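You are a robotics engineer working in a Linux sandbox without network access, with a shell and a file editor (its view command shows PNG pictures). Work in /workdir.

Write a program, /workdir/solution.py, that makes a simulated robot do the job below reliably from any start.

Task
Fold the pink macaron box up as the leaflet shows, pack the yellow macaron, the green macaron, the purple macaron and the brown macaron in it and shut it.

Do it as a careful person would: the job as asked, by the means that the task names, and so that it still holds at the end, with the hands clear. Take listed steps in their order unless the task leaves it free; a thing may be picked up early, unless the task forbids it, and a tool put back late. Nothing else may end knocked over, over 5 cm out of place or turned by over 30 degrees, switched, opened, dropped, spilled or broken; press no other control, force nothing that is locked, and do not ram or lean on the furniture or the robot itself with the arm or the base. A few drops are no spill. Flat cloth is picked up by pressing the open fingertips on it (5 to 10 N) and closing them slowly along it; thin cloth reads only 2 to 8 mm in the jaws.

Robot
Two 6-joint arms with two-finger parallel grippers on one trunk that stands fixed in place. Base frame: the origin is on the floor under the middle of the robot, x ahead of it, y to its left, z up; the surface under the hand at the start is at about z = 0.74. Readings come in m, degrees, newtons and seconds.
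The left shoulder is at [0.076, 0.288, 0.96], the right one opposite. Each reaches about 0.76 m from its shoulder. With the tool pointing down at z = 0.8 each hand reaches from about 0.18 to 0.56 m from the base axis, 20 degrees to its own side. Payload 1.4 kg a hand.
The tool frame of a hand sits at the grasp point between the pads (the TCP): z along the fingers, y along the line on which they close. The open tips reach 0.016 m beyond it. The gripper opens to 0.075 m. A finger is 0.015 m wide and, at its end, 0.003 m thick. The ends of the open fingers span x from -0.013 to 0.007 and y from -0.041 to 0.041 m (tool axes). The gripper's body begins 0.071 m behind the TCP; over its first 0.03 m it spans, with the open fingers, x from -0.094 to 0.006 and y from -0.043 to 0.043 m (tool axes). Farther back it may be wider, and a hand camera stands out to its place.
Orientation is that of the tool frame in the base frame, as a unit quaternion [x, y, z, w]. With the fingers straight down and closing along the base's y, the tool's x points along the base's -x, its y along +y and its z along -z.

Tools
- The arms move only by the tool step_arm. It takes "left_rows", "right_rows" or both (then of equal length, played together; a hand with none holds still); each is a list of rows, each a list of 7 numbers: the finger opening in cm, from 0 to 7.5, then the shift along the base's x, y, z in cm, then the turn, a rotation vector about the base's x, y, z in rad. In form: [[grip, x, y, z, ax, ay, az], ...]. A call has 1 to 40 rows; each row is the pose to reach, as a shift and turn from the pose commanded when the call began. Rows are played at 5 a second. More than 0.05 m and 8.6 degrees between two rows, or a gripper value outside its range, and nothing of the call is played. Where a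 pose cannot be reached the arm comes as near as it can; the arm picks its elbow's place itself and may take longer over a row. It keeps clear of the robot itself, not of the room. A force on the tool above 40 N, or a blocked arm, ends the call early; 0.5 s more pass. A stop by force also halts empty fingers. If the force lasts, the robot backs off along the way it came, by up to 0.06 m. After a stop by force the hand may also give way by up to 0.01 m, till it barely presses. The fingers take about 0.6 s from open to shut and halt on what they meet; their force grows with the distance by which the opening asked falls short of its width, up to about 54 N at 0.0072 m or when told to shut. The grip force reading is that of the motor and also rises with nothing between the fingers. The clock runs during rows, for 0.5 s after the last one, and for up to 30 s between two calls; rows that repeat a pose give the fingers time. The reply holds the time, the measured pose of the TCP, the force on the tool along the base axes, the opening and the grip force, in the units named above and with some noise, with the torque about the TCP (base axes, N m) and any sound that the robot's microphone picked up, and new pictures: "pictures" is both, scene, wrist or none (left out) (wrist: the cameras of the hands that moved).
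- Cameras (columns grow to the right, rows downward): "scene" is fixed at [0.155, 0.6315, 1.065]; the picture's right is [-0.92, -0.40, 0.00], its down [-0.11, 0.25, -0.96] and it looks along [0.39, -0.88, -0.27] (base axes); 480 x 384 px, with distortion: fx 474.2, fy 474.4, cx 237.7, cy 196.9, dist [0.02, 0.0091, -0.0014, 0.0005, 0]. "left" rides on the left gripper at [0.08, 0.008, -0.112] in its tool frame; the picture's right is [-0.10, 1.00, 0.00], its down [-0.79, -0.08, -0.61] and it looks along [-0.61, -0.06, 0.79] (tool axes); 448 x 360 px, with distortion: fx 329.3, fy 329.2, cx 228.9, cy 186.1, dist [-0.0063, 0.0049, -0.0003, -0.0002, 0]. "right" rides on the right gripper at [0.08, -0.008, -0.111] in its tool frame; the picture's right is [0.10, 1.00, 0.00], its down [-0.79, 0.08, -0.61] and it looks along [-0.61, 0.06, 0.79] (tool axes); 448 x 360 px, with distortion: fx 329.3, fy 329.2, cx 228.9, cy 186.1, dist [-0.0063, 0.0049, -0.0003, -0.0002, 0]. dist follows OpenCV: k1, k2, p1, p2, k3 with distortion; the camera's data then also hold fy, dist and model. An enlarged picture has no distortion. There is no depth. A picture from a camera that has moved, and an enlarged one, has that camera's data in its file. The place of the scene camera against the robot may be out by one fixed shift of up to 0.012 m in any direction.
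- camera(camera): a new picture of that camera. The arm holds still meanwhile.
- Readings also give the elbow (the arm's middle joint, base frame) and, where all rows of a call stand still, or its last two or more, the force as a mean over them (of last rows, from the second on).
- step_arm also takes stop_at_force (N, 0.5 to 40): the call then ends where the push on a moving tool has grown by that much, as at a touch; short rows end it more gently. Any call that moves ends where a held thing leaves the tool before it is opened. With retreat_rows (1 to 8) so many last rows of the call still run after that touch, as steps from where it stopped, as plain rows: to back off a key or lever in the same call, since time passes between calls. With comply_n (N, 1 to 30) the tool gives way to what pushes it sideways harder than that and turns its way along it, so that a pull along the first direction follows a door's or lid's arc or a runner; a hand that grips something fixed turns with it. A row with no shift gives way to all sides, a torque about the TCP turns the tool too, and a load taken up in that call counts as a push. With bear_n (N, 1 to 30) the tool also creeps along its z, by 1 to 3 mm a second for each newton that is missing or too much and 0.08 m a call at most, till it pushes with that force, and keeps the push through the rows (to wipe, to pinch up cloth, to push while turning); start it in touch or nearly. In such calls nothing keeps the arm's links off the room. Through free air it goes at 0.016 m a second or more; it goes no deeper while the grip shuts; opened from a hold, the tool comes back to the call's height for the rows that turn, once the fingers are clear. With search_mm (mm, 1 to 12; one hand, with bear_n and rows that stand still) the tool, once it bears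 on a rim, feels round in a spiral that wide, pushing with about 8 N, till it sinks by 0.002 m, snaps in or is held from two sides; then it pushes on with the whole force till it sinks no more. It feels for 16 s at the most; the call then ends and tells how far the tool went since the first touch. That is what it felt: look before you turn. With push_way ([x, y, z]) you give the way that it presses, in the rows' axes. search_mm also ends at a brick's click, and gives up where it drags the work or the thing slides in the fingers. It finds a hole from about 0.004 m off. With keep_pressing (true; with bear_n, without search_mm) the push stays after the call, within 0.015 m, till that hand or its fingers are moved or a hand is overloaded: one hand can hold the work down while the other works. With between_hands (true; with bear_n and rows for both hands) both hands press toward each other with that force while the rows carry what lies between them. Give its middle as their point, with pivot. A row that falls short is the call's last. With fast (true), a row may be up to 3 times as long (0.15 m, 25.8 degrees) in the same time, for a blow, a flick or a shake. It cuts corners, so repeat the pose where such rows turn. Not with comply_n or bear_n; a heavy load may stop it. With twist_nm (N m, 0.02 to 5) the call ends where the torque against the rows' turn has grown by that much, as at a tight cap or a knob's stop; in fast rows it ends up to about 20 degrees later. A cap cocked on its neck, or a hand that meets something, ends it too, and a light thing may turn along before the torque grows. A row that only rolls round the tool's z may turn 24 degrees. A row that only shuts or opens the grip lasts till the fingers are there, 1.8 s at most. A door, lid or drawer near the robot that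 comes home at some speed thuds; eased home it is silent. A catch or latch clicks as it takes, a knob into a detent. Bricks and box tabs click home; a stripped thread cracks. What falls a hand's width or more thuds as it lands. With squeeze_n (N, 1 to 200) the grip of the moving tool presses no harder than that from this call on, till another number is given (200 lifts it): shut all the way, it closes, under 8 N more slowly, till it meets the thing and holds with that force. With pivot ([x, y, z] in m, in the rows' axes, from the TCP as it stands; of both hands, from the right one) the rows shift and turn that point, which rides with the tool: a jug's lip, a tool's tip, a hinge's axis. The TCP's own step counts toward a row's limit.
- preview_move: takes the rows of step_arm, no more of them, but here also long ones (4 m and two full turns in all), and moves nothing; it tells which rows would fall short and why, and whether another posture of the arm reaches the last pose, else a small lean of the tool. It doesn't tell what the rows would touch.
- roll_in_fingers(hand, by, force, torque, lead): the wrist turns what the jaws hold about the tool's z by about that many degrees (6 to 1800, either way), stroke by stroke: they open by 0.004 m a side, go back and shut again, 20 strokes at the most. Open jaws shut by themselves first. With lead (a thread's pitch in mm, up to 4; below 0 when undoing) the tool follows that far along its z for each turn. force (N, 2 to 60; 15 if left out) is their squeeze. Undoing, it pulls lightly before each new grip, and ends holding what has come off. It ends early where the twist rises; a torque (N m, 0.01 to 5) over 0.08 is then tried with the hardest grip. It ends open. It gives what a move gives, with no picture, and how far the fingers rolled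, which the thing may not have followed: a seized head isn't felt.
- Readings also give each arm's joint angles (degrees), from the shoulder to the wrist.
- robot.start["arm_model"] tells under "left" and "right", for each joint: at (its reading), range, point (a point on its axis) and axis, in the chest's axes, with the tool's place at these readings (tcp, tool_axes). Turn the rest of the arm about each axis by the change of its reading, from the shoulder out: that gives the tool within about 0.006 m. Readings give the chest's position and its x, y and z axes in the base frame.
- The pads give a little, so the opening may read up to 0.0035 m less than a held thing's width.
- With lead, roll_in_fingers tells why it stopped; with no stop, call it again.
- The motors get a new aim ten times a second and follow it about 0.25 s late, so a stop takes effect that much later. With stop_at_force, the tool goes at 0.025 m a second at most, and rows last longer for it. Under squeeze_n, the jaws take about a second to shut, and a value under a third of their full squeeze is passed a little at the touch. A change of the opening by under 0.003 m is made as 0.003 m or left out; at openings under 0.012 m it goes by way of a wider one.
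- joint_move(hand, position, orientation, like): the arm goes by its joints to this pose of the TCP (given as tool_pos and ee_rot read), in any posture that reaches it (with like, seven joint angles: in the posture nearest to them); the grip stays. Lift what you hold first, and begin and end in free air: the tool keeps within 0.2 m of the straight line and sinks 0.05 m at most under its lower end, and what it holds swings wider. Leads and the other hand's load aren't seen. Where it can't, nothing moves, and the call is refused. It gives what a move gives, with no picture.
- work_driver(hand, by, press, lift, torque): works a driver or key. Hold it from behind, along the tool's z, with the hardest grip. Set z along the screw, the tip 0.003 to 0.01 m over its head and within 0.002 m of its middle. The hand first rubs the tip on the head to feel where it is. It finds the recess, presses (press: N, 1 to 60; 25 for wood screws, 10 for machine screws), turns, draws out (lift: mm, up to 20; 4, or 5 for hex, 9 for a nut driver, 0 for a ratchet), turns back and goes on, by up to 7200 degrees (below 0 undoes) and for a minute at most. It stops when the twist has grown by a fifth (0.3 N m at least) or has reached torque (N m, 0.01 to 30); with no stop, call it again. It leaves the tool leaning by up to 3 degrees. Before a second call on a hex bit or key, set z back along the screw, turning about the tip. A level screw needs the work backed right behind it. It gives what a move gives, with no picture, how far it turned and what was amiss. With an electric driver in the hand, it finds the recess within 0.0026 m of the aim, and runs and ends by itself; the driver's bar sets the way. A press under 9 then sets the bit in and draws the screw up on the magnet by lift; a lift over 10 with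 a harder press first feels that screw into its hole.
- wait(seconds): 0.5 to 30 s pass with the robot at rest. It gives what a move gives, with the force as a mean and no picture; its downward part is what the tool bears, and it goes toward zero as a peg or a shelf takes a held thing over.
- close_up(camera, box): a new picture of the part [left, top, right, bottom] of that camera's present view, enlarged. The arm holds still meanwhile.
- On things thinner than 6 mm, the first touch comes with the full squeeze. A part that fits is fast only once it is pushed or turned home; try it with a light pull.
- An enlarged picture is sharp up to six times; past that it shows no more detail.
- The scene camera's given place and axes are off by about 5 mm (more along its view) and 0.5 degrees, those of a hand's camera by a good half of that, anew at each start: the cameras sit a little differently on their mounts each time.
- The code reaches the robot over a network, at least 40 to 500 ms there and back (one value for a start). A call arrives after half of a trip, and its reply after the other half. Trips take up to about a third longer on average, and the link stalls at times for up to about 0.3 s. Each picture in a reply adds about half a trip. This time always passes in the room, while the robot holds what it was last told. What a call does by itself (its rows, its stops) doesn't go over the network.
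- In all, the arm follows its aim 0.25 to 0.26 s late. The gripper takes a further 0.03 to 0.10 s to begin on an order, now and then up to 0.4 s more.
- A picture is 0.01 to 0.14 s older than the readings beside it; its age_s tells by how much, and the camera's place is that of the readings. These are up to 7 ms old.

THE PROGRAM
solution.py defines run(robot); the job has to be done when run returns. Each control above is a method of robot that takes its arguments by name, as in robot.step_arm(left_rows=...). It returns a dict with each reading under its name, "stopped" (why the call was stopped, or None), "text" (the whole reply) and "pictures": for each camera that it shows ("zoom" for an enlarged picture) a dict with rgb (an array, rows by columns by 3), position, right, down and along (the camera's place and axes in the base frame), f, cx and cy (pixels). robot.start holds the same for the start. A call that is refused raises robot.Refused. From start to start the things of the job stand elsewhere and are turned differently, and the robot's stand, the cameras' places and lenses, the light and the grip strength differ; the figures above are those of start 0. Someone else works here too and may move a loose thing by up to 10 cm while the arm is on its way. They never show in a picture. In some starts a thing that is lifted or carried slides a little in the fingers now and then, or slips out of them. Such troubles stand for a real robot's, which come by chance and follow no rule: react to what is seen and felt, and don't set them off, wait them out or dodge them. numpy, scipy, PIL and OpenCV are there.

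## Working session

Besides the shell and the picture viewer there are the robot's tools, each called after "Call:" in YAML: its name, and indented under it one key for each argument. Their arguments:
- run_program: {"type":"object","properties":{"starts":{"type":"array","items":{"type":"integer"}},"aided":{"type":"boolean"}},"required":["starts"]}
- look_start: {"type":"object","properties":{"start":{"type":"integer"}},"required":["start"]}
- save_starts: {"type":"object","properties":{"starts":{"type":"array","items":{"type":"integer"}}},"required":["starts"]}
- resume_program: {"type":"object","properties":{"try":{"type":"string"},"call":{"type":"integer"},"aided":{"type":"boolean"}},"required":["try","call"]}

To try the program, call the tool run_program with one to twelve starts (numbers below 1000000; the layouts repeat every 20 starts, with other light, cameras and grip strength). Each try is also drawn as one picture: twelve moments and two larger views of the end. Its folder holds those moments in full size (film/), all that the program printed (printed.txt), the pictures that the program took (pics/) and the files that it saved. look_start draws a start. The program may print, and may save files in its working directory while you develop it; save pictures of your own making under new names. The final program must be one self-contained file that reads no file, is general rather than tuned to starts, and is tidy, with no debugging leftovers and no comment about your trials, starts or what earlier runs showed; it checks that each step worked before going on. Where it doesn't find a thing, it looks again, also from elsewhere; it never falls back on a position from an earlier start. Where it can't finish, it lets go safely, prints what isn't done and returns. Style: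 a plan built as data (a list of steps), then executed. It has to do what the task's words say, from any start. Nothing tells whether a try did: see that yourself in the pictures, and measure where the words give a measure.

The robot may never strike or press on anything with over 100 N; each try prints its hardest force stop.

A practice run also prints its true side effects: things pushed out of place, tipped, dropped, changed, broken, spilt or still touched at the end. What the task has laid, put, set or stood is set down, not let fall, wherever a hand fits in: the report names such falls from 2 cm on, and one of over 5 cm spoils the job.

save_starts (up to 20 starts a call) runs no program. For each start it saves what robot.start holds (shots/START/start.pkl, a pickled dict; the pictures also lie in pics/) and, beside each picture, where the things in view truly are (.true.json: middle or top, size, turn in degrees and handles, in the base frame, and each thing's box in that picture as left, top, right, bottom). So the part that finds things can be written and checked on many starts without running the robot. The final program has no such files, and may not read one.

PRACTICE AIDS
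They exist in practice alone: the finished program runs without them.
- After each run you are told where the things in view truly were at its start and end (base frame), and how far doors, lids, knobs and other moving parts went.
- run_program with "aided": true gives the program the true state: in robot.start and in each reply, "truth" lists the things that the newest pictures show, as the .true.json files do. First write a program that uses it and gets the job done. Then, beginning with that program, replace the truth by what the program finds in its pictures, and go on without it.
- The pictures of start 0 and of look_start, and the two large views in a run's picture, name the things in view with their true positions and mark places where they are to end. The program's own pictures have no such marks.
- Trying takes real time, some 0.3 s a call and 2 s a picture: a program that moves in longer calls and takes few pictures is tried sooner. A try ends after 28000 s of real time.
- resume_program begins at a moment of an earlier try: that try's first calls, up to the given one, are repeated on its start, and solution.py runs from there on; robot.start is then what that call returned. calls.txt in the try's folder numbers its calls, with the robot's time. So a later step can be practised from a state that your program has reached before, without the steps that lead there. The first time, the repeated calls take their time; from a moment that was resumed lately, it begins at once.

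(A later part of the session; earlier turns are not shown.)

Call:
run_program:
  starts: [25,28]
  aided: true

```text
start 25: the program ran to its end; ended at 558 s after 289 calls; force stops 0; side effects: mac box is still touched; picture: runs/066_start25/film.png
truly, at the start (base frame, m): pink macaron box middle [0.318, 0.009, 0.741], turned -174.0 degrees; macaron middle [0.544, 0.131, 0.757], turned 87.0 degrees; pink macaron box inside top [0.318, 0.007, 0.743], turned -174.0 degrees; macaron middle [0.539, 0.052, 0.757], turned 127.0 degrees; macaron middle [0.535, -0.028, 0.757], turned 167.0 degrees; macaron middle [0.53, -0.108, 0.757], turned -153.0 degrees; pink macaron box back wall middle [0.327, -0.092, 0.741], turned to -0.0 degrees (shut 90.0, open 0.0); pink macaron box right back ear middle [0.232, -0.1, 0.741], turned to 0.0 degrees (shut 90.0, open 0.0); pink macaron box lid middle [0.336, -0.187, 0.741], turned to 0.0 degrees (shut 90.0, open 0.0); pink macaron box wall top middle [0.305, 0.136, 0.741], turned to -0.0 degrees (shut 90.0, open 0.0); pink macaron box inner wall middle [0.303, 0.163, 0.741], turned to 0.0 degrees (shut 90.0, open 0.0); pink macaron box left back ear middle [0.422, -0.082, 0.741], turned to 0.0 degrees (shut 90.0, open 0.0); pink macaron box front wall middle [0.308, 0.109, 0.741], turned to -0.0 degrees (shut 90.0, open 0.0); pink macaron box right lid wing middle [0.252, -0.198, 0.741], turned to 0.0 degrees (shut 90.0, open 0.0); pink macaron box right side middle [0.222, -0.001, 0.741], turned to -0.0 degrees (shut 90.0, open 0.0); pink macaron box right front ear middle [0.213, 0.101, 0.741], turned to -0.0 degrees (shut 90.0, open 0.0)
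truly, at the end (base frame, m): pink macaron box middle [0.336, 0.011, 0.741], turned -177.0 degrees; macaron middle [0.544, 0.131, 0.757], turned 87.0 degrees; pink macaron box inside top [0.336, 0.009, 0.743], turned -177.0 degrees; macaron middle [0.539, 0.052, 0.757], turned 127.0 degrees; macaron middle [0.535, -0.028, 0.757], turned 167.0 degrees; macaron middle [0.53, -0.108, 0.757], turned -153.0 degrees; pink macaron box right back ear middle [0.291, -0.071, 0.769], turned to 77.2 degrees (shut 90.0, open 0.0); pink macaron box right side middle [0.261, 0.007, 0.765], turned to 82.1 degrees (shut 90.0, open 0.0); pink macaron box back wall middle [0.341, -0.09, 0.741], turned to 0.2 degrees (shut 90.0, open 0.0); pink macaron box left back ear middle [0.39, -0.066, 0.77], turned to 77.1 degrees (shut 90.0, open 0.0); pink macaron box left side middle [0.411, 0.015, 0.765], turned to 79.8 degrees (shut 90.0, open 0.0); pink macaron box inner wall middle [0.328, 0.144, 0.783], turned to 1.4 degrees (shut 90.0, open 0.0); pink macaron box right front ear middle [0.285, 0.087, 0.769], turned to 78.8 degrees (shut 90.0, open 0.0); pink macaron box wall top middle [0.329, 0.135, 0.758], turned to 53.2 degrees (shut 90.0, open 0.0); pink macaron box left front ear middle [0.379, 0.094, 0.77], turned to 75.1 degrees (shut 90.0, open 0.0); pink macaron box front wall middle [0.33, 0.11, 0.748], turned to 15.8 degrees (shut 90.0, open 0.0)
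truly, parts that move: pink macaron box back wall turns from 90 (shut) to 0 (open) degrees: -0 at the start, -0 to 0.2 on the way, 0.2 at the end; pink macaron box right back ear turns from 90 (shut) to 0 (open) degrees: 0 at the start, -71.2 to 147.7 on the way, 77.2 at the end; pink macaron box lid turns from 90 (shut) to 0 (open) degrees: 0 at the start, -0.1 to 0 on the way, -0.1 at the end; pink macaron box wall top turns from 90 (shut) to 0 (open) degrees: -0 at the start, -0 to 104 on the way, 53.2 at the end; pink macaron box inner wall turns from 90 (shut) to 0 (open) degrees: 0 at the start, -1.1 to 14.9 on the way, 1.4 at the end; pink macaron box left back ear turns from 90 (shut) to 0 (open) degrees: 0 at the start, -77.9 to 146.1 on the way, 77.1 at the end; pink macaron box front wall turns from 90 (shut) to 0 (open) degrees: -0 at the start, -0.4 to 56 on the way, 15.8 at the end; pink macaron box right lid wing turns from 90 (shut) to 0 (open) degrees: 0 at the start, 0 to 0 on the way, 0 at the end
crease the top of the front wall: the box was not seen
FAILED 10 crease the top of the front wall
7x0 8x0 | x=336 y=11 yaw=3 nbe=77 rid=53 inn=1 fbe=77 fro=16 nea=82 nfe=79 ffe=75 far=80

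start 28: the program ran to its end; ended at 657 s after 399 calls; force stops 0; side effects: mac box is still touched; picture: runs/066_start28/film.png
truly, at the start (base frame, m): pink macaron box middle [0.381, 0.069, 0.741], turned 146.0 degrees; macaron middle [0.595, 0.12, 0.757], turned 90.0 degrees; pink macaron box inside top [0.38, 0.068, 0.743], turned 146.0 degrees; macaron middle [0.595, 0.04, 0.757], turned 130.0 degrees; macaron middle [0.595, -0.04, 0.757], turned 170.0 degrees; macaron middle [0.595, -0.12, 0.757], turned -150.0 degrees; pink macaron box right front ear middle [0.359, 0.207, 0.741], turned to -0.0 degrees (shut 90.0, open 0.0); pink macaron box right side middle [0.301, 0.123, 0.741], turned to -0.0 degrees (shut 90.0, open 0.0); pink macaron box front wall middle [0.437, 0.152, 0.741], turned to -0.0 degrees (shut 90.0, open 0.0); pink macaron box wall top middle [0.453, 0.175, 0.741], turned to -0.0 degrees (shut 90.0, open 0.0); pink macaron box inner wall middle [0.468, 0.197, 0.741], turned to -0.0 degrees (shut 90.0, open 0.0); pink macaron box lid middle [0.27, -0.093, 0.741], turned to -0.0 degrees (shut 90.0, open 0.0); pink macaron box right back ear middle [0.245, 0.04, 0.741], turned to 0.0 degrees (shut 90.0, open 0.0); pink macaron box left front ear middle [0.517, 0.1, 0.741], turned to -0.0 degrees (shut 90.0, open 0.0); pink macaron box right lid wing middle [0.198, -0.048, 0.741], turned to 0.0 degrees (shut 90.0, open 0.0); pink macaron box left side middle [0.46, 0.015, 0.741], turned to -0.0 degrees (shut 90.0, open 0.0)
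truly, at the end (base frame, m): pink macaron box middle [0.392, 0.006, 0.741], turned 171.0 degrees; macaron middle [0.595, 0.12, 0.757], turned 90.0 degrees; pink macaron box inside top [0.392, 0.005, 0.743], turned 171.0 degrees; macaron middle [0.595, 0.04, 0.757], turned 130.0 degrees; macaron middle [0.595, -0.04, 0.757], turned 170.0 degrees; macaron middle [0.595, -0.12, 0.757], turned -150.0 degrees; pink macaron box front wall middle [0.408, 0.106, 0.742], turned to 0.0 degrees (shut 90.0, open 0.0); pink macaron box right side middle [0.298, 0.021, 0.742], turned to 0.2 degrees (shut 90.0, open 0.0); pink macaron box left side middle [0.466, -0.005, 0.765], turned to 83.6 degrees (shut 90.0, open 0.0); pink macaron box wall top middle [0.412, 0.133, 0.742], turned to -0.0 degrees (shut 90.0, open 0.0); pink macaron box right front ear middle [0.314, 0.122, 0.742], turned to 0.0 degrees (shut 90.0, open 0.0); pink macaron box left front ear middle [0.486, 0.095, 0.765], turned to -9.6 degrees (shut 90.0, open 0.0); pink macaron box inner wall middle [0.416, 0.16, 0.742], turned to -0.0 degrees (shut 90.0, open 0.0); pink macaron box back wall middle [0.377, -0.093, 0.741], turned to 0.1 degrees (shut 90.0, open 0.0); pink macaron box left back ear middle [0.455, -0.105, 0.765], turned to -9.6 degrees (shut 90.0, open 0.0); pink macaron box right back ear middle [0.282, -0.078, 0.742], turned to 0.2 degrees (shut 90.0, open 0.0)
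truly, parts that move: pink macaron box right front ear turns from 90 (shut) to 0 (open) degrees: -0 at the start, -0 to -0 on the way, 0 at the end; pink macaron box right side turns from 90 (shut) to 0 (open) degrees: -0 at the start, -0 to 0.2 on the way, 0.2 at the end; pink macaron box front wall turns from 90 (shut) to 0 (open) degrees: -0 at the start, -0 to -0 on the way, 0 at the end; pink macaron box wall top turns from 90 (shut) to 0 (open) degrees: -0 at the start, -0 to -0 on the way, -0 at the end; pink macaron box inner wall turns from 90 (shut) to 0 (open) degrees: -0 at the start, -0 to -0 on the way, -0 at the end; pink macaron box lid turns from 90 (shut) to 0 (open) degrees: -0 at the start, -0.1 to -0 on the way, -0 at the end; pink macaron box right back ear turns from 90 (shut) to 0 (open) degrees: 0 at the start, 0 to 0.2 on the way, 0.2 at the end; pink macaron box left front ear turns from 90 (shut) to 0 (open) degrees: -0 at the start, -25.6 to 0.1 on the way, -9.6 at the end
fold the far side up: the box was not seen
FAILED 1 fold the far side up
1x3 | x=392 y=6 yaw=-9 ffe=-10 far=84 fbe=-10
```

```bash
cd /workdir/runs; grep -E '==|OBS|!|try [2-9]' 066_start25/log.txt | cut -c1-220; echo; grep -E '==|OBS|!|try [2-9]|drag' 066_start28/log.txt | cut -c1-200
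```

```text
0 == 0 find the blank and the macarons t=0
44 == 1 fold the far side up t=63
70 OBS 0 386 0.92 x=343(326) y=16(11) yaw=5(4) 0s
84 OBS 1 154 0.93 x=344(327) y=16(9) yaw=5(4) 0s
119 OBS 2 162 0.92 x=343(325) y=13(7) yaw=3(2) far=90(89) ffe=-44(-38) fbe=-36(-38) 0s
119 == 2 fold the near side up t=203
147 OBS 3 451 0.89 x=348(330) y=15(9) yaw=2(2) far=90(89) ffe=-39(-38) fbe=-35(-38) 0s
161 OBS 4 170 0.90 x=348(331) y=15(7) yaw=3(2) far=89(89) ffe=-38(-38) fbe=-36(-38) 0s
196 OBS 5 232 0.91 x=352(334) y=14(8) yaw=4(3) far=88(89) ffe=-38(-38) fbe=-36(-38) nea=89(89) nfe=-37(-36) nbe=-34(-36) 0s
196 == 3 fold the near back ear in t=338
206 OBS 6 216 0.83 x=353(334) y=11(8) yaw=4(3) far=89(89) ffe=-38(-38) fbe=-37(-38) nea=90(90) nfe=-36(-36) nbe=76(77) 0s
206 == 4 fold the far back ear in t=364
216 OBS 7 210 0.77 x=352(334) y=11(7) yaw=4(3) far=90(89) ffe=-37(-38) fbe=77(77) nea=90(90) nfe=-36(-36) nbe=77(77) 0s
216 == 5 fold the far front ear in t=391
230 OBS 8 208 0.95 x=351(335) y=16(9) yaw=4(3) far=91(89) ffe=-38(-38) fbe=77(77) nea=90(90) nfe=-35(-36) nbe=77(77) 0s
240 OBS 9 211 0.93 x=351(335) y=17(9) yaw=4(3) far=91(90) ffe=77(75) fbe=77(77) nea=90(90) nfe=-35(-36) nbe=77(77) 0s
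240 == 6 fold the near front ear in t=444
250 OBS 10 201 0.89 x=352(335) y=17(10) yaw=4(3) far=90(90) ffe=76(75) fbe=77(77) nea=91(90) nfe=80(79) nbe=77(77) 0s
250 == 7 set the far side upright t=472
250 == 8 set the near side upright t=472
250 == 9 raise the front wall t=472
280 OBS 11 164 0.93 x=352(336) y=16(10) yaw=4(3) far=80(81) ffe=75(75) fbe=77(77) nea=85(84) nfe=80(79) nbe=77(77) fro=31(25) rid=12(32) inn=12(1) 0s
280 == 10 crease the top of the front wall t=535
289 OBS 12 None x=352(336) y=16(11) yaw=4(3) far=81(80) ffe=75(75) fbe=77(77) nea=84(82) nfe=79(79) nbe=77(77) fro=30(16) rid=55(53) inn=10(1) 1s

0 == 0 find the blank and the macarons t=0
44 == 1 fold the far side up t=62
49    drag l aim [-0. 35. 20.] off [-3.4  0.2 -0.9] felt [ 1.8  1.  -0.5] ff [0. 0. 0.] w0 T0.3
49    drag r aim [  20. -195.   20.] off [-0.6 -1.6 -1.2] felt [ 0.  -0.8 -0.2] ff [0. 0. 0.] w0 T0.6
64    drag l aim [-0.  35.   3.7] off [-3.2 -1.6  1. ] felt [ 2.9  1.5 -5.9] ff [ 0.  0. -6.] w0 T1.3
64    drag r aim [  20.  -195.     2.9] off [-1.7 -4.9  0.2] felt [ 0.7  4.3 -5.5] ff [ 0.  0. -6.] w0 T0.5
65    drag l aim [400.   55.    3.7] off [1.8 8.2 0.3] felt [  1.9  -5.4 -10.1] ff [-0.1 -2.5 -6. ] w0 T2.9
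65    drag r aim [ 420.  -175.     2.9] off [-19.2   4.1   1.8] felt [  7.2  -2.  -13.3] ff [ 2.1 -1.3 -6. ] w0 T2.8
66    drag l aim [401.8  63.2   3.7] off [ 7.1 -3.   1.9] felt [-4.4  3.3  1.8] ff [0. 0. 0.] w0 T0.7
66    drag r aim [ 400.8 -170.9    2.9] off [5.9 2.7 1.7] felt [-4.6 -0.8  2.4] ff [0. 0. 0.] w0 T0.6
72 OBS 0 416 0.95 x=401(396) y=33(22) yaw=-10(-11) 0s
77    drag l aim [-0. 35. 20.] off [-5.4  1.8 -0.9] felt [ 2.9 -0.6 -0.3] ff [0. 0. 0.] w0 T-0.0
77    drag r aim [  20. -195.   20.] off [-0.7 -0.4 -3.1] felt [ 0.5 -1.2 -0.6] ff [0. 0. 0.] w0 T0.6
92    drag l aim [-0.  35.   3.4] off [-5.5  1.1  0.7] felt [ 4.9 -1.9 -5.4] ff [ 0.  0. -6.] w0 T0.8
92    drag r aim [  20. -195.    3.] off [-0.2  0.6  1.6] felt [-0.  -0.3 -8.5] ff [ 0.  0. -6.] w0 T2.7
93    drag l aim [400.   55.    3.4] off [3.2 2.8 1.1] felt [-1.4 -1.8 -4.1] ff [-1.2 -2.2 -6. ] w0 T2.1
93    drag r aim [ 420. -175.    3.] off [-20.7   1.4   1.2] felt [  7.8  -1.2 -13.5] ff [ 2.3 -0.9 -6. ] w0 T2.7
94    drag l aim [403.2  57.9   3.4] off [-3.4  3.6  0.8] felt [ 4.3 -3.7 -5.3] ff [0. 0. 0.] w0 T0.6
94    drag r aim [ 399.3 -173.6    3. ] off [5.  2.1 1.4] felt [-2.7 -0.1  2.9] ff [0. 0. 0.] w0 T0.0
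100 OBS 1 439 0.96 x=402(398) y=25(13) yaw=-5(-7) 0s
105    drag l aim [-0. 35. 20.] off [-2.3  1.3  0.7] felt [ 0.5  0.2 -1.8] ff [0. 0. 0.] w0 T1.1
105    drag r aim [  20. -195.   20.] off [-1.7  0.4  1.1] felt [ 0.4 -1.1 -0.1] ff [0. 0. 0.] w0 T0.5
119    drag l aim [-0.  35.   3.6] off [ 1.7 -1.1  1.6] felt [-1.3  1.2 -6.7] ff [ 0.  0. -6.] w0 T2.7
119    drag r aim [  20.  -195.     3.2] off [-2.9 -0.5  0.9] felt [  2.5   1.1 -13.2] ff [ 0.  0. -6.] w0 T4.3
120    drag l aim [400.   55.    3.6] off [8.1 2.  1.6] felt [-5.3 -0.5 -5.6] ff [-1.3 -1.3 -6. ] w0 T3.5
120    drag r aim [ 420.  -175.     3.2] off [-20.4   1.2   1.2] felt [  7.3  -0.6 -13.1] ff [ 2.4 -0.6 -6. ] w0 T2.6
121    drag l aim [408.1  57.    3.6] off [-4.   3.6  0.7] felt [ 2.3 -1.9 -2.8] ff [0. 0. 0.] w0 T0.1
121    drag r aim [ 399.6 -173.8    3.2] off [8.2 3.5 1.7] felt [-5.3 -1.3  1.3] ff [0. 0. 0.] w0 T1.2
127 OBS 2 434 0.96 x=402(398) y=24(13) yaw=-5(-7) 0s
132    drag l aim [-0. 35. 20.] off [-2.3 -0.7  1.8] felt [ 1.9  0.2 -1.3] ff [0. 0. 0.] w0 T0.6
132    drag r aim [  20. -195.   20.] off [-2.2 -0.5  1.7] felt [ 0.  -0.  -1.6] ff [0. 0. 0.] w0 T0.9
147    drag l aim [-0.  35.   3.7] off [ 0.6 -2.   1.5] felt [-1.   1.1 -4.6] ff [ 0.  0. -6.] w0 T1.8
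147    drag r aim [  20.  -195.     3.2] off [-4.7 -0.7  0.8] felt [ 2.8  0.6 -5.5] ff [ 0.  0. -6.] w0 T1.1
148    drag l aim [400.   55.    3.7] off [7.2 0.4 1.2] felt [-4.5 -0.2 -4.1] ff [-1.4 -1.  -6. ] w0 T2.8
148    drag r aim [ 420.  -175.     3.2] off [-21.1   0.    1.1] felt [  7.7  -0.3 -13.6] ff [ 2.4 -0.5 -6. ] w0 T2.7
149    drag l aim [407.2  55.4   3.7] off [-4.3  2.7  0.8] felt [ 4.7 -3.7 -2.7] ff [0. 0. 0.] w0 T-0.5
149    drag r aim [ 398.9 -175.     3.2] off [7.2 3.7 1.4] felt [-3.7 -1.2  0.7] ff [0. 0. 0.] w0 T1.0
155 OBS 3 433 0.95 x=402(398) y=24(12) yaw=-5(-6) 0s
169 OBS 4 136 0.96 x=402(398) y=26(12) yaw=-5(-6) 0s
202 OBS 5 133 0.95 x=402(398) y=26(12) yaw=-5(-6) fbe=-3 0s
202 -- try 2
236 OBS 6 131 0.94 x=398(393) y=23(10) yaw=-8(-9) far=-2(0) fbe=-5 0s
236 -- try 3
241    drag l aim [-0. 35. 20.] off [-1.4 -1.8 -0.1] felt [-0.3  0.6 -1.2] ff [0. 0. 0.] w0 T1.0
241    drag r aim [  20. -195.   20.] off [-3.8  1.5  1.2] felt [ 0.4 -0.9 -0.9] ff [0. 0. 0.] w0 T0.7
257    drag l aim [-0.  35.   3.3] off [ 0.2 -1.5  1.9] felt [-0.1  0.2 -7.1] ff [ 0.  0. -6.] w0 T2.5
257    drag r aim [  20.  -195.     3.2] off [-6.   0.1  0.5] felt [ 4.9  0.6 -6.6] ff [ 0.  0. -6.] w0 T1.0
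258    drag l aim [400.   55.    3.3] off [0.5 1.3 0.7] felt [ 1.6 -2.6 -2.5] ff [-0.6 -0.7 -6. ] w0 T0.9
258    drag r aim [ 420.  -175.     3.2] off [-24.7  -0.3   1. ] felt [  8.4   0.7 -13. ] ff [ 2.5 -0.2 -6. ] w0 T2.2
259    drag l aim [400.5  56.3   3.3] off [3.2 0.2 1.9] felt [ 0.6 -1.2  0.7] ff [0. 0. 0.] w0 T-0.2
259    drag r aim [ 395.3 -175.3    3.2] off [8.5 4.  1.7] felt [-5.1 -0.9  1. ] ff [0. 0. 0.] w0 T1.2
265 OBS 7 430 0.96 x=400(396) y=20(9) yaw=-6(-7) 0s
270    drag l aim [-0. 35. 20.] off [-1.3 -2.6  1.5] felt [ 0.6  0.9 -1. ] ff [0. 0. 0.] w0 T0.8
270    drag r aim [  20. -195.   20.] off [-1.1  1.6  0.2] felt [ 0.6 -0.9 -2. ] ff [0. 0. 0.] w0 T1.0
287    drag l aim [-0.  35.   3.4] off [-5.8  0.8  0.9] felt [ 5.1 -2.5 -4.9] ff [ 0.  0. -6.] w0 T0.5
287    drag r aim [  20.  -195.     2.8] off [-5.7 -0.3  0.6] felt [ 4.7  1.4 -5. ] ff [ 0.  0. -6.] w0 T0.2
288    drag l aim [400.   55.    3.4] off [ 5.5 -4.   1.5] felt [-3.9  1.8 -6.1] ff [-0.7  0.1 -6. ] w0 T3.8
288    drag r aim [ 420.  -175.     2.8] off [-25.   -2.3   1.4] felt [  8.1   1.5 -13.3] ff [ 2.5  0.2 -6. ] w0 T2.3
289    drag l aim [405.5  51.    3.4] off [-2.6  1.4  1.5] felt [ 0.5 -1.7 -6. ] ff [0. 0. 0.] w0 T1.8
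289    drag r aim [ 395.  -177.3    2.8] off [6.8 3.6 1.9] felt [-4.  -0.   1.2] ff [0. 0. 0.] w0 T0.8
295 OBS 8 433 0.96 x=400(396) y=20(8) yaw=-5(-7) 0s
300    drag l aim [-0. 35. 20.] off [-2.1 -0.3  0.2] felt [ 1.2 -0.8 -1.4] ff [0. 0. 0.] w0 T0.7
300    drag r aim [  20. -195.   20.] off [-2.8  2.3 -1.6] felt [ 0.3 -0.9 -1.2] ff [0. 0. 0.] w0 T0.8
316    drag l aim [-0.  35.   3.2] off [-1.8 -2.1  1.7] felt [ 1.4 -0.5 -5.5] ff [ 0.  0. -6.] w0 T1.6
316    drag r aim [  20. -195.    3.] off [-3.8  1.3  1. ] felt [ 2.7  0.3 -5.7] ff [ 0.  0. -6.] w0 T1.2
317    drag l aim [400.   55.    3.2] off [ 6.8 -4.6  1.8] felt [-4.4  1.6 -5.4] ff [-1.   0.1 -6. ] w0 T3.5
317    drag r aim [ 420. -175.    3.] off [-24.8  -1.2   1. ] felt [  8.4   0.6 -11.4] ff [ 2.5  0.2 -6. ] w0 T1.7
318    drag l aim [406.8  50.4   3.2] off [-6.6  4.8  0.7] felt [ 4.8 -4.4 -3.1] ff [0. 0. 0.] w0 T-0.4
318    drag r aim [ 395.2 -176.2    3. ] off [6.8 3.9 1.4] felt [-3.6 -0.2  0.9] ff [0. 0. 0.] w0 T0.9
324 OBS 9 429 0.96 x=401(396) y=19(8) yaw=-6(-7) 0s
329    drag l aim [-0. 35. 20.] off [-2.4 -0.8 -0.9] felt [ 1.6 -0.  -0.3] ff [0. 0. 0.] w0 T0.3
329    drag r aim [  20. -195.   20.] off [-1.5  2.4  0.2] felt [0.6 0.1 0.1] ff [0. 0. 0.] w0 T0.3
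344    drag l aim [-0.  35.   4.1] off [-3.8 -1.4  0.5] felt [ 3.  -0.9 -3.8] ff [ 0.  0. -6.] w0 T0.6
344    drag r aim [  20.  -195.     3.1] off [1.5 3.9 1.5] felt [-2.5 -1.6 -4.9] ff [ 0.  0. -6.] w0 T2.1
345    drag l aim [400.   55.    4.1] off [ 6.4 -5.1  1.1] felt [-4.6  2.5 -3.7] ff [-1.   0.2 -6. ] w0 T3.0
345    drag r aim [ 420.  -175.     3.1] off [-22.7  -1.4   0.9] felt [  8.7   0.7 -11.2] ff [ 2.5  0.2 -6. ] w0 T1.6
346    drag l aim [406.4  49.9   4.1] off [-1.6 -0.3  1. ] felt [ 0.5 -0.6 -2.5] ff [0. 0. 0.] w0 T0.5
346    drag r aim [ 397.3 -176.5    3.1] off [4.9 3.8 1.4] felt [-4.6  0.1  2.9] ff [0. 0. 0.] w0 T0.3
352 OBS 10 426 0.96 x=401(397) y=19(8) yaw=-5(-7) 0s
366 OBS 11 132 0.95 x=400(397) y=22(8) yaw=-5(-7) fbe=-1 0s
399 OBS 12 None x=400(392) y=22(6) yaw=-5(-9) far=90(84) ffe=-35(-10) fbe=-35(-10) 1s
```

```bash
cd /workdir/runs; awk '$1>=174 && $1<=201' 066_start28/log.txt | cut -c1-130; echo; awk '$1>=377 && $1<=398' 066_start28/log.txt | cut -c1-130 | tail -19; echo; awk '$1>=97 && $1<=116' 066_start25/log.txt | cut -c1-130
```

```text
174    touch r aim [124.5 -35.    3.6] off [-1.9 -0.2 -1.3] felt [ 2.3  0.3 -0.9] ff [0. 0. 0.] w75 T0.4
175    touch r aim [124.5 -35.    2.4] off [-1.1  0.8  0.4] felt [ 0.9  0.  -1. ] ff [0. 0. 0.] w75 T0.8
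176    pry r aim [124.5 -35.    4.6] off [ 1.6  1.2 -0.7] felt [-2.5 -0.9  2.2] ff [0. 0. 0.] w75 T-0.8
177    pry r aim [121.5 -35.    5. ] off [ 5.9  2.9 -0.5] felt [-8.3 -3.5  3.7] ff [0. 0. 0.] w75 T0.5
178    pry r aim [121.5 -35.    6. ] off [4.4 2.4 1.1] felt [-5.7 -1.9  1.2] ff [0. 0. 0.] w75 T0.4
179    pry r aim [121.5 -35.    5.4] off [-4.1 -0.7 -1.4] felt [ 6.5  3.1 -0. ] ff [0. 0. 0.] w75 T-1.4
180    pry r aim [118.5 -35.    4.4] off [5.3 3.9 0.8] felt [-7.4 -3.3  3.8] ff [0. 0. 0.] w75 T0.2
181    pry r aim [118.5 -35.    4.8] off [-1.2  1.2 -0.7] felt [-3.  -1.2  1.1] ff [-1.5  0.   0. ] w75 T0.2
182    pry r aim [118.5 -35.    5.5] off [-5.7 -2.5 -2.5] felt [0.5 2.3 1.4] ff [-1.5  0.   0. ] w75 T-1.2
183    pry r aim [118.5 -35.    5.8] off [-3.1 -0.5 -0.2] felt [-6.1 -1.2  0.1] ff [-3.  0.  0.] w75 T1.0
184    pry r aim [118.5 -35.    3.2] off [-8.3 -2.1 -0.1] felt [-1.4  0.4 -3.4] ff [-3.  0.  0.] w75 T2.4
185    pry r aim [118.5 -35.    2.6] off [-8.5 -2.6  0.3] felt [ -7.9   2.4 -12.7] ff [-16.   0.  -3.] w75 T8.1
185    pry l aim [-12.   18.3   4. ] off [-1.  -3.9  2.3] felt [  3.1  -1.6 -24.2] ff [  7.2   0.  -29. ] w0 T9.1
186    pry r aim [110.7 -35.   29. ] off [-55.  -11.9 -16.9] felt [-6.2 -1.8  2.2] ff [-13.4   0.   -4.8] w75 T0.6
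187    pry r aim [128.5 -35.    6.6] off [-2.5  2.2  0.7] felt [ 0.7 -0.2 -0.5] ff [0. 0. 0.] w75 T0.5
187    pry l aim [-12.   18.3   4. ] off [-3.9 -4.4  0.4] felt [ -0.4  -0.7 -25.9] ff [  0.   0. -29.] w0 T10.5
188    fold_side r aim [123.5 -35.    5.1] off [3.7 3.  0.4] felt [-6.6 -3.8  2.8] ff [0. 0. 0.] w75 T0.7
189    fold_side r aim [117.  -35.    5.1] off [-1.9  1.9 -0.1] felt [-8.3 -2.9  1.5] ff [-4.8  0.   0. ] w75 T1.6
190    fold_side r aim [ 96.7 -35.   32. ] off [-20.    0.3  -4.2] felt [-6.5 -2.4  2.5] ff [-6.4  0.   1. ] w75 T0.5
191    track r aim [ 82.8 -35.   40.5] off [-13.3   1.3  -2.9] felt [-5.7 -2.4  3.3] ff [-4.8  0.   1.3] w75 T0.1
192    track r aim [ 80.3 -36.   44.4] off [-17.1  -1.4  -5. ] felt [-4.9 -2.2  1.3] ff [-5.   0.  -0.4] w75 T0.7
193    track r aim [ 72.6 -34.1  43.7] off [-19.3  -3.3  -9. ] felt [-0.9 -0.8  3.2] ff [-4.5  0.  -2.1] w75 T-0.7
194    track r aim [ 65.8 -32.1  39.4] off [-14.1  -2.4  -8.1] felt [-6.3 -3.8  3.5] ff [-3.9  0.  -3.5] w75 T0.3
195    track r aim [ 56.6 -32.5  33.7] off [-17.2  -6.1 -11.1] felt [-5.1 -2.3  3.4] ff [-4.2  0.  -5.7] w75 T0.0
196    track r aim [ 55.1 -29.7  28.7] off [-21.2  -8.  -12.1] felt [ 0.  -0.7 -1.6] ff [-3.6  0.  -7.1] w75 T1.2
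197    track r aim [ 56.6 -27.5  24.5] off [-22.9 -10.6 -12.5] felt [ 4.7  2.4 -2.2] ff [-2.7  0.  -7.5] w75 T-0.2
198    track r aim [ 58.2 -25.   23.3] off [-22.2 -11.9 -13.5] felt [ 5.9  3.3 -2.1] ff [-2.5  0.  -7.6] w75 T-0.7
199    fold_side r aim [ 83.5 -35.   82.6] off [-2.7 -0.7 -3.7] felt [ 4.   1.7 -1. ] ff [0. 0. 0.] w75 T-0.6
200    rise r aim [ 46.5 -30.1  95. ] off [4.5 2.9 1.8] felt [-5.7 -2.4 -0.5] ff [0. 0. 0.] w75 T0.3
201    park r aim [  -0. -120.  130.] off [2.8 3.7 1.2] felt [-4.6 -1.7  1. ] ff [0. 0. 0.] w75 T0.3

382    pry r aim [118.5 -35.   -1.1] off [2.9 3.2 2.1] felt [ -8.3   2.1 -10.5] ff [-16.   0.  -3.] w75 T6.9
382    pry l aim [-11.3  17.7   3.6] off [-1.4 -5.1  2.9] felt [  4.5  -1.9 -26.2] ff [  7.2   0.  -29. ] w0 T9.7
383    pry r aim [110.7 -35.   25.3] off [ 8.9 -2.1 -9.4] felt [-15.6  -0.5   2.4] ff [-13.4   0.   -4.8] w75 T1.9
384    pry r aim [128.5 -35.    2.8] off [-0.7  4.3  0.6] felt [-0.3 -0.3 -1.1] ff [0. 0. 0.] w75 T1.0
384    pry l aim [-11.3  17.7   3.6] off [-8.6 -5.1  0.4] felt [  2.5  -0.4 -25.5] ff [  0.   0. -29.] w0 T10.0
385    fold_side r aim [123.5 -35.    1.3] off [4.9 5.4 1.3] felt [-7.2 -3.9  2.2] ff [0. 0. 0.] w75 T1.1
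386    fold_side r aim [117.  -35.    1.3] off [3.1 3.9 0.4] felt [-8.  -2.9  1.5] ff [-4.8  0.   0. ] w75 T1.6
387    fold_side r aim [ 96.7 -35.   28.3] off [14.5  3.1  0.7] felt [-12.3  -1.9   3.8] ff [-6.4  0.   1. ] w75 T0.7
388    track r aim [ 82.8 -35.   36.7] off [16.4  3.9  2.3] felt [-10.4  -1.4   2.4] ff [-4.8  0.   1.3] w75 T1.0
389    track r aim [ 56.5 -38.2  36.5] off [8.9 6.  2.1] felt [-7.5 -2.1  0.9] ff [-5.   0.  -0.4] w75 T1.5
390    track r aim [ 47.  -40.4  33.4] off [8.9 8.6 1.4] felt [-9.  -2.8  0.7] ff [-4.5  0.  -2.1] w75 T1.9
391    track r aim [ 38.1 -43.   28.1] off [ 7.4 10.9  0.9] felt [-7.  -3.6  0.4] ff [-3.9  0.  -3.5] w75 T1.8
392    track r aim [ 34.  -45.3  22.9] off [ 9.9 13.   5.3] felt [-6.5 -3.4 -4. ] ff [-4.2  0.  -5.7] w75 T3.7
393    track r aim [ 28.8 -47.5  14.5] off [12.3 13.5  8.1] felt [ -2.7   0.6 -11.5] ff [-3.6  0.  -7.1] w75 T6.0
394    track r aim [ 24.5 -48.3   8.8] off [18.4 16.  11.3] felt [ -2.8   1.2 -14.4] ff [-2.7  0.  -7.5] w75 T7.2
395    track r aim [ 18.8 -50.5   7.5] off [25.9 18.6 12.6] felt [ -5.8  -0.4 -10.6] ff [-2.5  0.  -7.6] w75 T6.2
396    fold_side r aim [ 83.5 -35.   78.8] off [-2.6  2.1 -2.9] felt [ 2.8  0.6 -0.1] ff [0. 0. 0.] w75 T-0.8
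397    rise r aim [ 46.5 -30.1  95. ] off [1.6 3.2 0.5] felt [-2.5 -0.7  1. ] ff [0. 0. 0.] w75 T-0.7
398    park r aim [  -0. -120.  130.] off [ 0.2  4.3 -0.5] felt [-3.  -1.7  1. ] ff [0. 0. 0.] w75 T0.2

97    pry r aim [118.5 -35.    1.5] off [7.7 0.9 0.8] felt [-6.7 -1.6  3. ] ff [0. 0. 0.] w75 T0.6
98    pry r aim [118.5 -35.    1.7] off [-0.1 -2.5 -1.9] felt [0.6 1.1 3. ] ff [-1.5  0.   0. ] w75 T-1.1
99    pry r aim [118.5 -35.    1.8] off [ 3.8 -1.3 -0.3] felt [-5.9 -0.7  2.4] ff [-3.  0.  0.] w75 T0.3
100    pry r aim [118.5 -35.    2.3] off [ 1.7 -2.9 -1.4] felt [-3.2  1.1  2.5] ff [-3.  0.  0.] w75 T-0.6
101    pry r aim [118.5 -35.   -0.5] off [ 1.4 -1.2  1.2] felt [-1.9  0.9 -2.9] ff [-3.  0.  0.] w75 T2.2
102    pry r aim [118.5 -35.   -0.4] off [ 4.  -2.7  2.3] felt [-11.8   1.8 -12.8] ff [-16.   0.  -3.] w75 T8.5
102    pry l aim [-12.8  19.9   3. ] off [-1.4 -3.6  2.7] felt [  5.8  -3.9 -26.5] ff [  7.2   0.  -29. ] w0 T7.8
103    pry r aim [110.7 -35.   26. ] off [ 9.2 -7.  -8.8] felt [-13.8   0.3   2.9] ff [-13.4   0.   -4.8] w75 T1.6
104    pry r aim [128.5 -35.    3.6] off [-0.8 -0.2  0.9] felt [-0.1 -0.6 -0.4] ff [0. 0. 0.] w75 T0.7
104    pry l aim [-12.8  19.9   3. ] off [-2.6 -3.   0.9] felt [  0.7   0.2 -24. ] ff [  0.   0. -29.] w0 T8.5
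105    fold_side r aim [123.5 -35.    2.1] off [4.5 0.9 1.2] felt [-6.8 -2.7  3.7] ff [0. 0. 0.] w75 T0.4
106    fold_side r aim [117.  -35.    2.1] off [-1.2 -2.9 -1.7] felt [-2.   1.6  1.1] ff [-4.8  0.   0. ] w75 T0.3
107    fold_side r aim [ 96.8 -35.   29. ] off [13.9 -2.3  0.7] felt [-10.6   0.2   2.3] ff [-6.4  0.   1. ] w75 T1.2
108    track r aim [ 82.8 -35.   37.4] off [15.1 -0.8  2. ] felt [-9.8 -1.   3. ] ff [-4.8  0.   1.3] w75 T1.0
109    track r aim [ 57.6 -34.3  37.5] off [ 8.8 -2.4  0.8] felt [-7.9  1.2 -0.1] ff [-5.   0.  -0.4] w75 T1.8
110    track r aim [ 47.3 -33.   35.2] off [ 5.6 -2.1 -1.4] felt [-6.6 -0.9  1.1] ff [-4.5  0.  -2.1] w75 T1.3
111    track r aim [ 40.8 -32.9  31.2] off [ 7.1 -2.7 -1.8] felt [-7.9  0.6  0.7] ff [-3.9  0.  -3.5] w75 T1.5
112    track r aim [ 34.7 -32.4  26.3] off [ 7.7 -3.9  0.5] felt [-3.7  1.9 -4.4] ff [-4.2  0.  -5.7] w75 T2.7
113    track r aim [ 30.8 -31.3  19.6] off [10.4 -3.5  4.5] felt [ -3.    3.8 -17.8] ff [-3.6  0.  -7.1] w75 T7.6
114    track r aim [ 26.5 -31.5  11.9] off [10.2 -2.9  6.2] felt [ -1.6   4.  -19.2] ff [-2.7  0.  -7.5] w75 T7.9
115    track r aim [ 25.7 -32.    8.5] off [11.2 -1.3  7.4] felt [ -2.3   2.9 -20.7] ff [-2.5  0.  -7.6] w75 T8.8
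116    fold_side r aim [ 83.5 -35.   79.6] off [ 0.6 -0.7 -0.9] felt [-0.2 -0.5  0.9] ff [0. 0. 0.] w75 T-0.8
```

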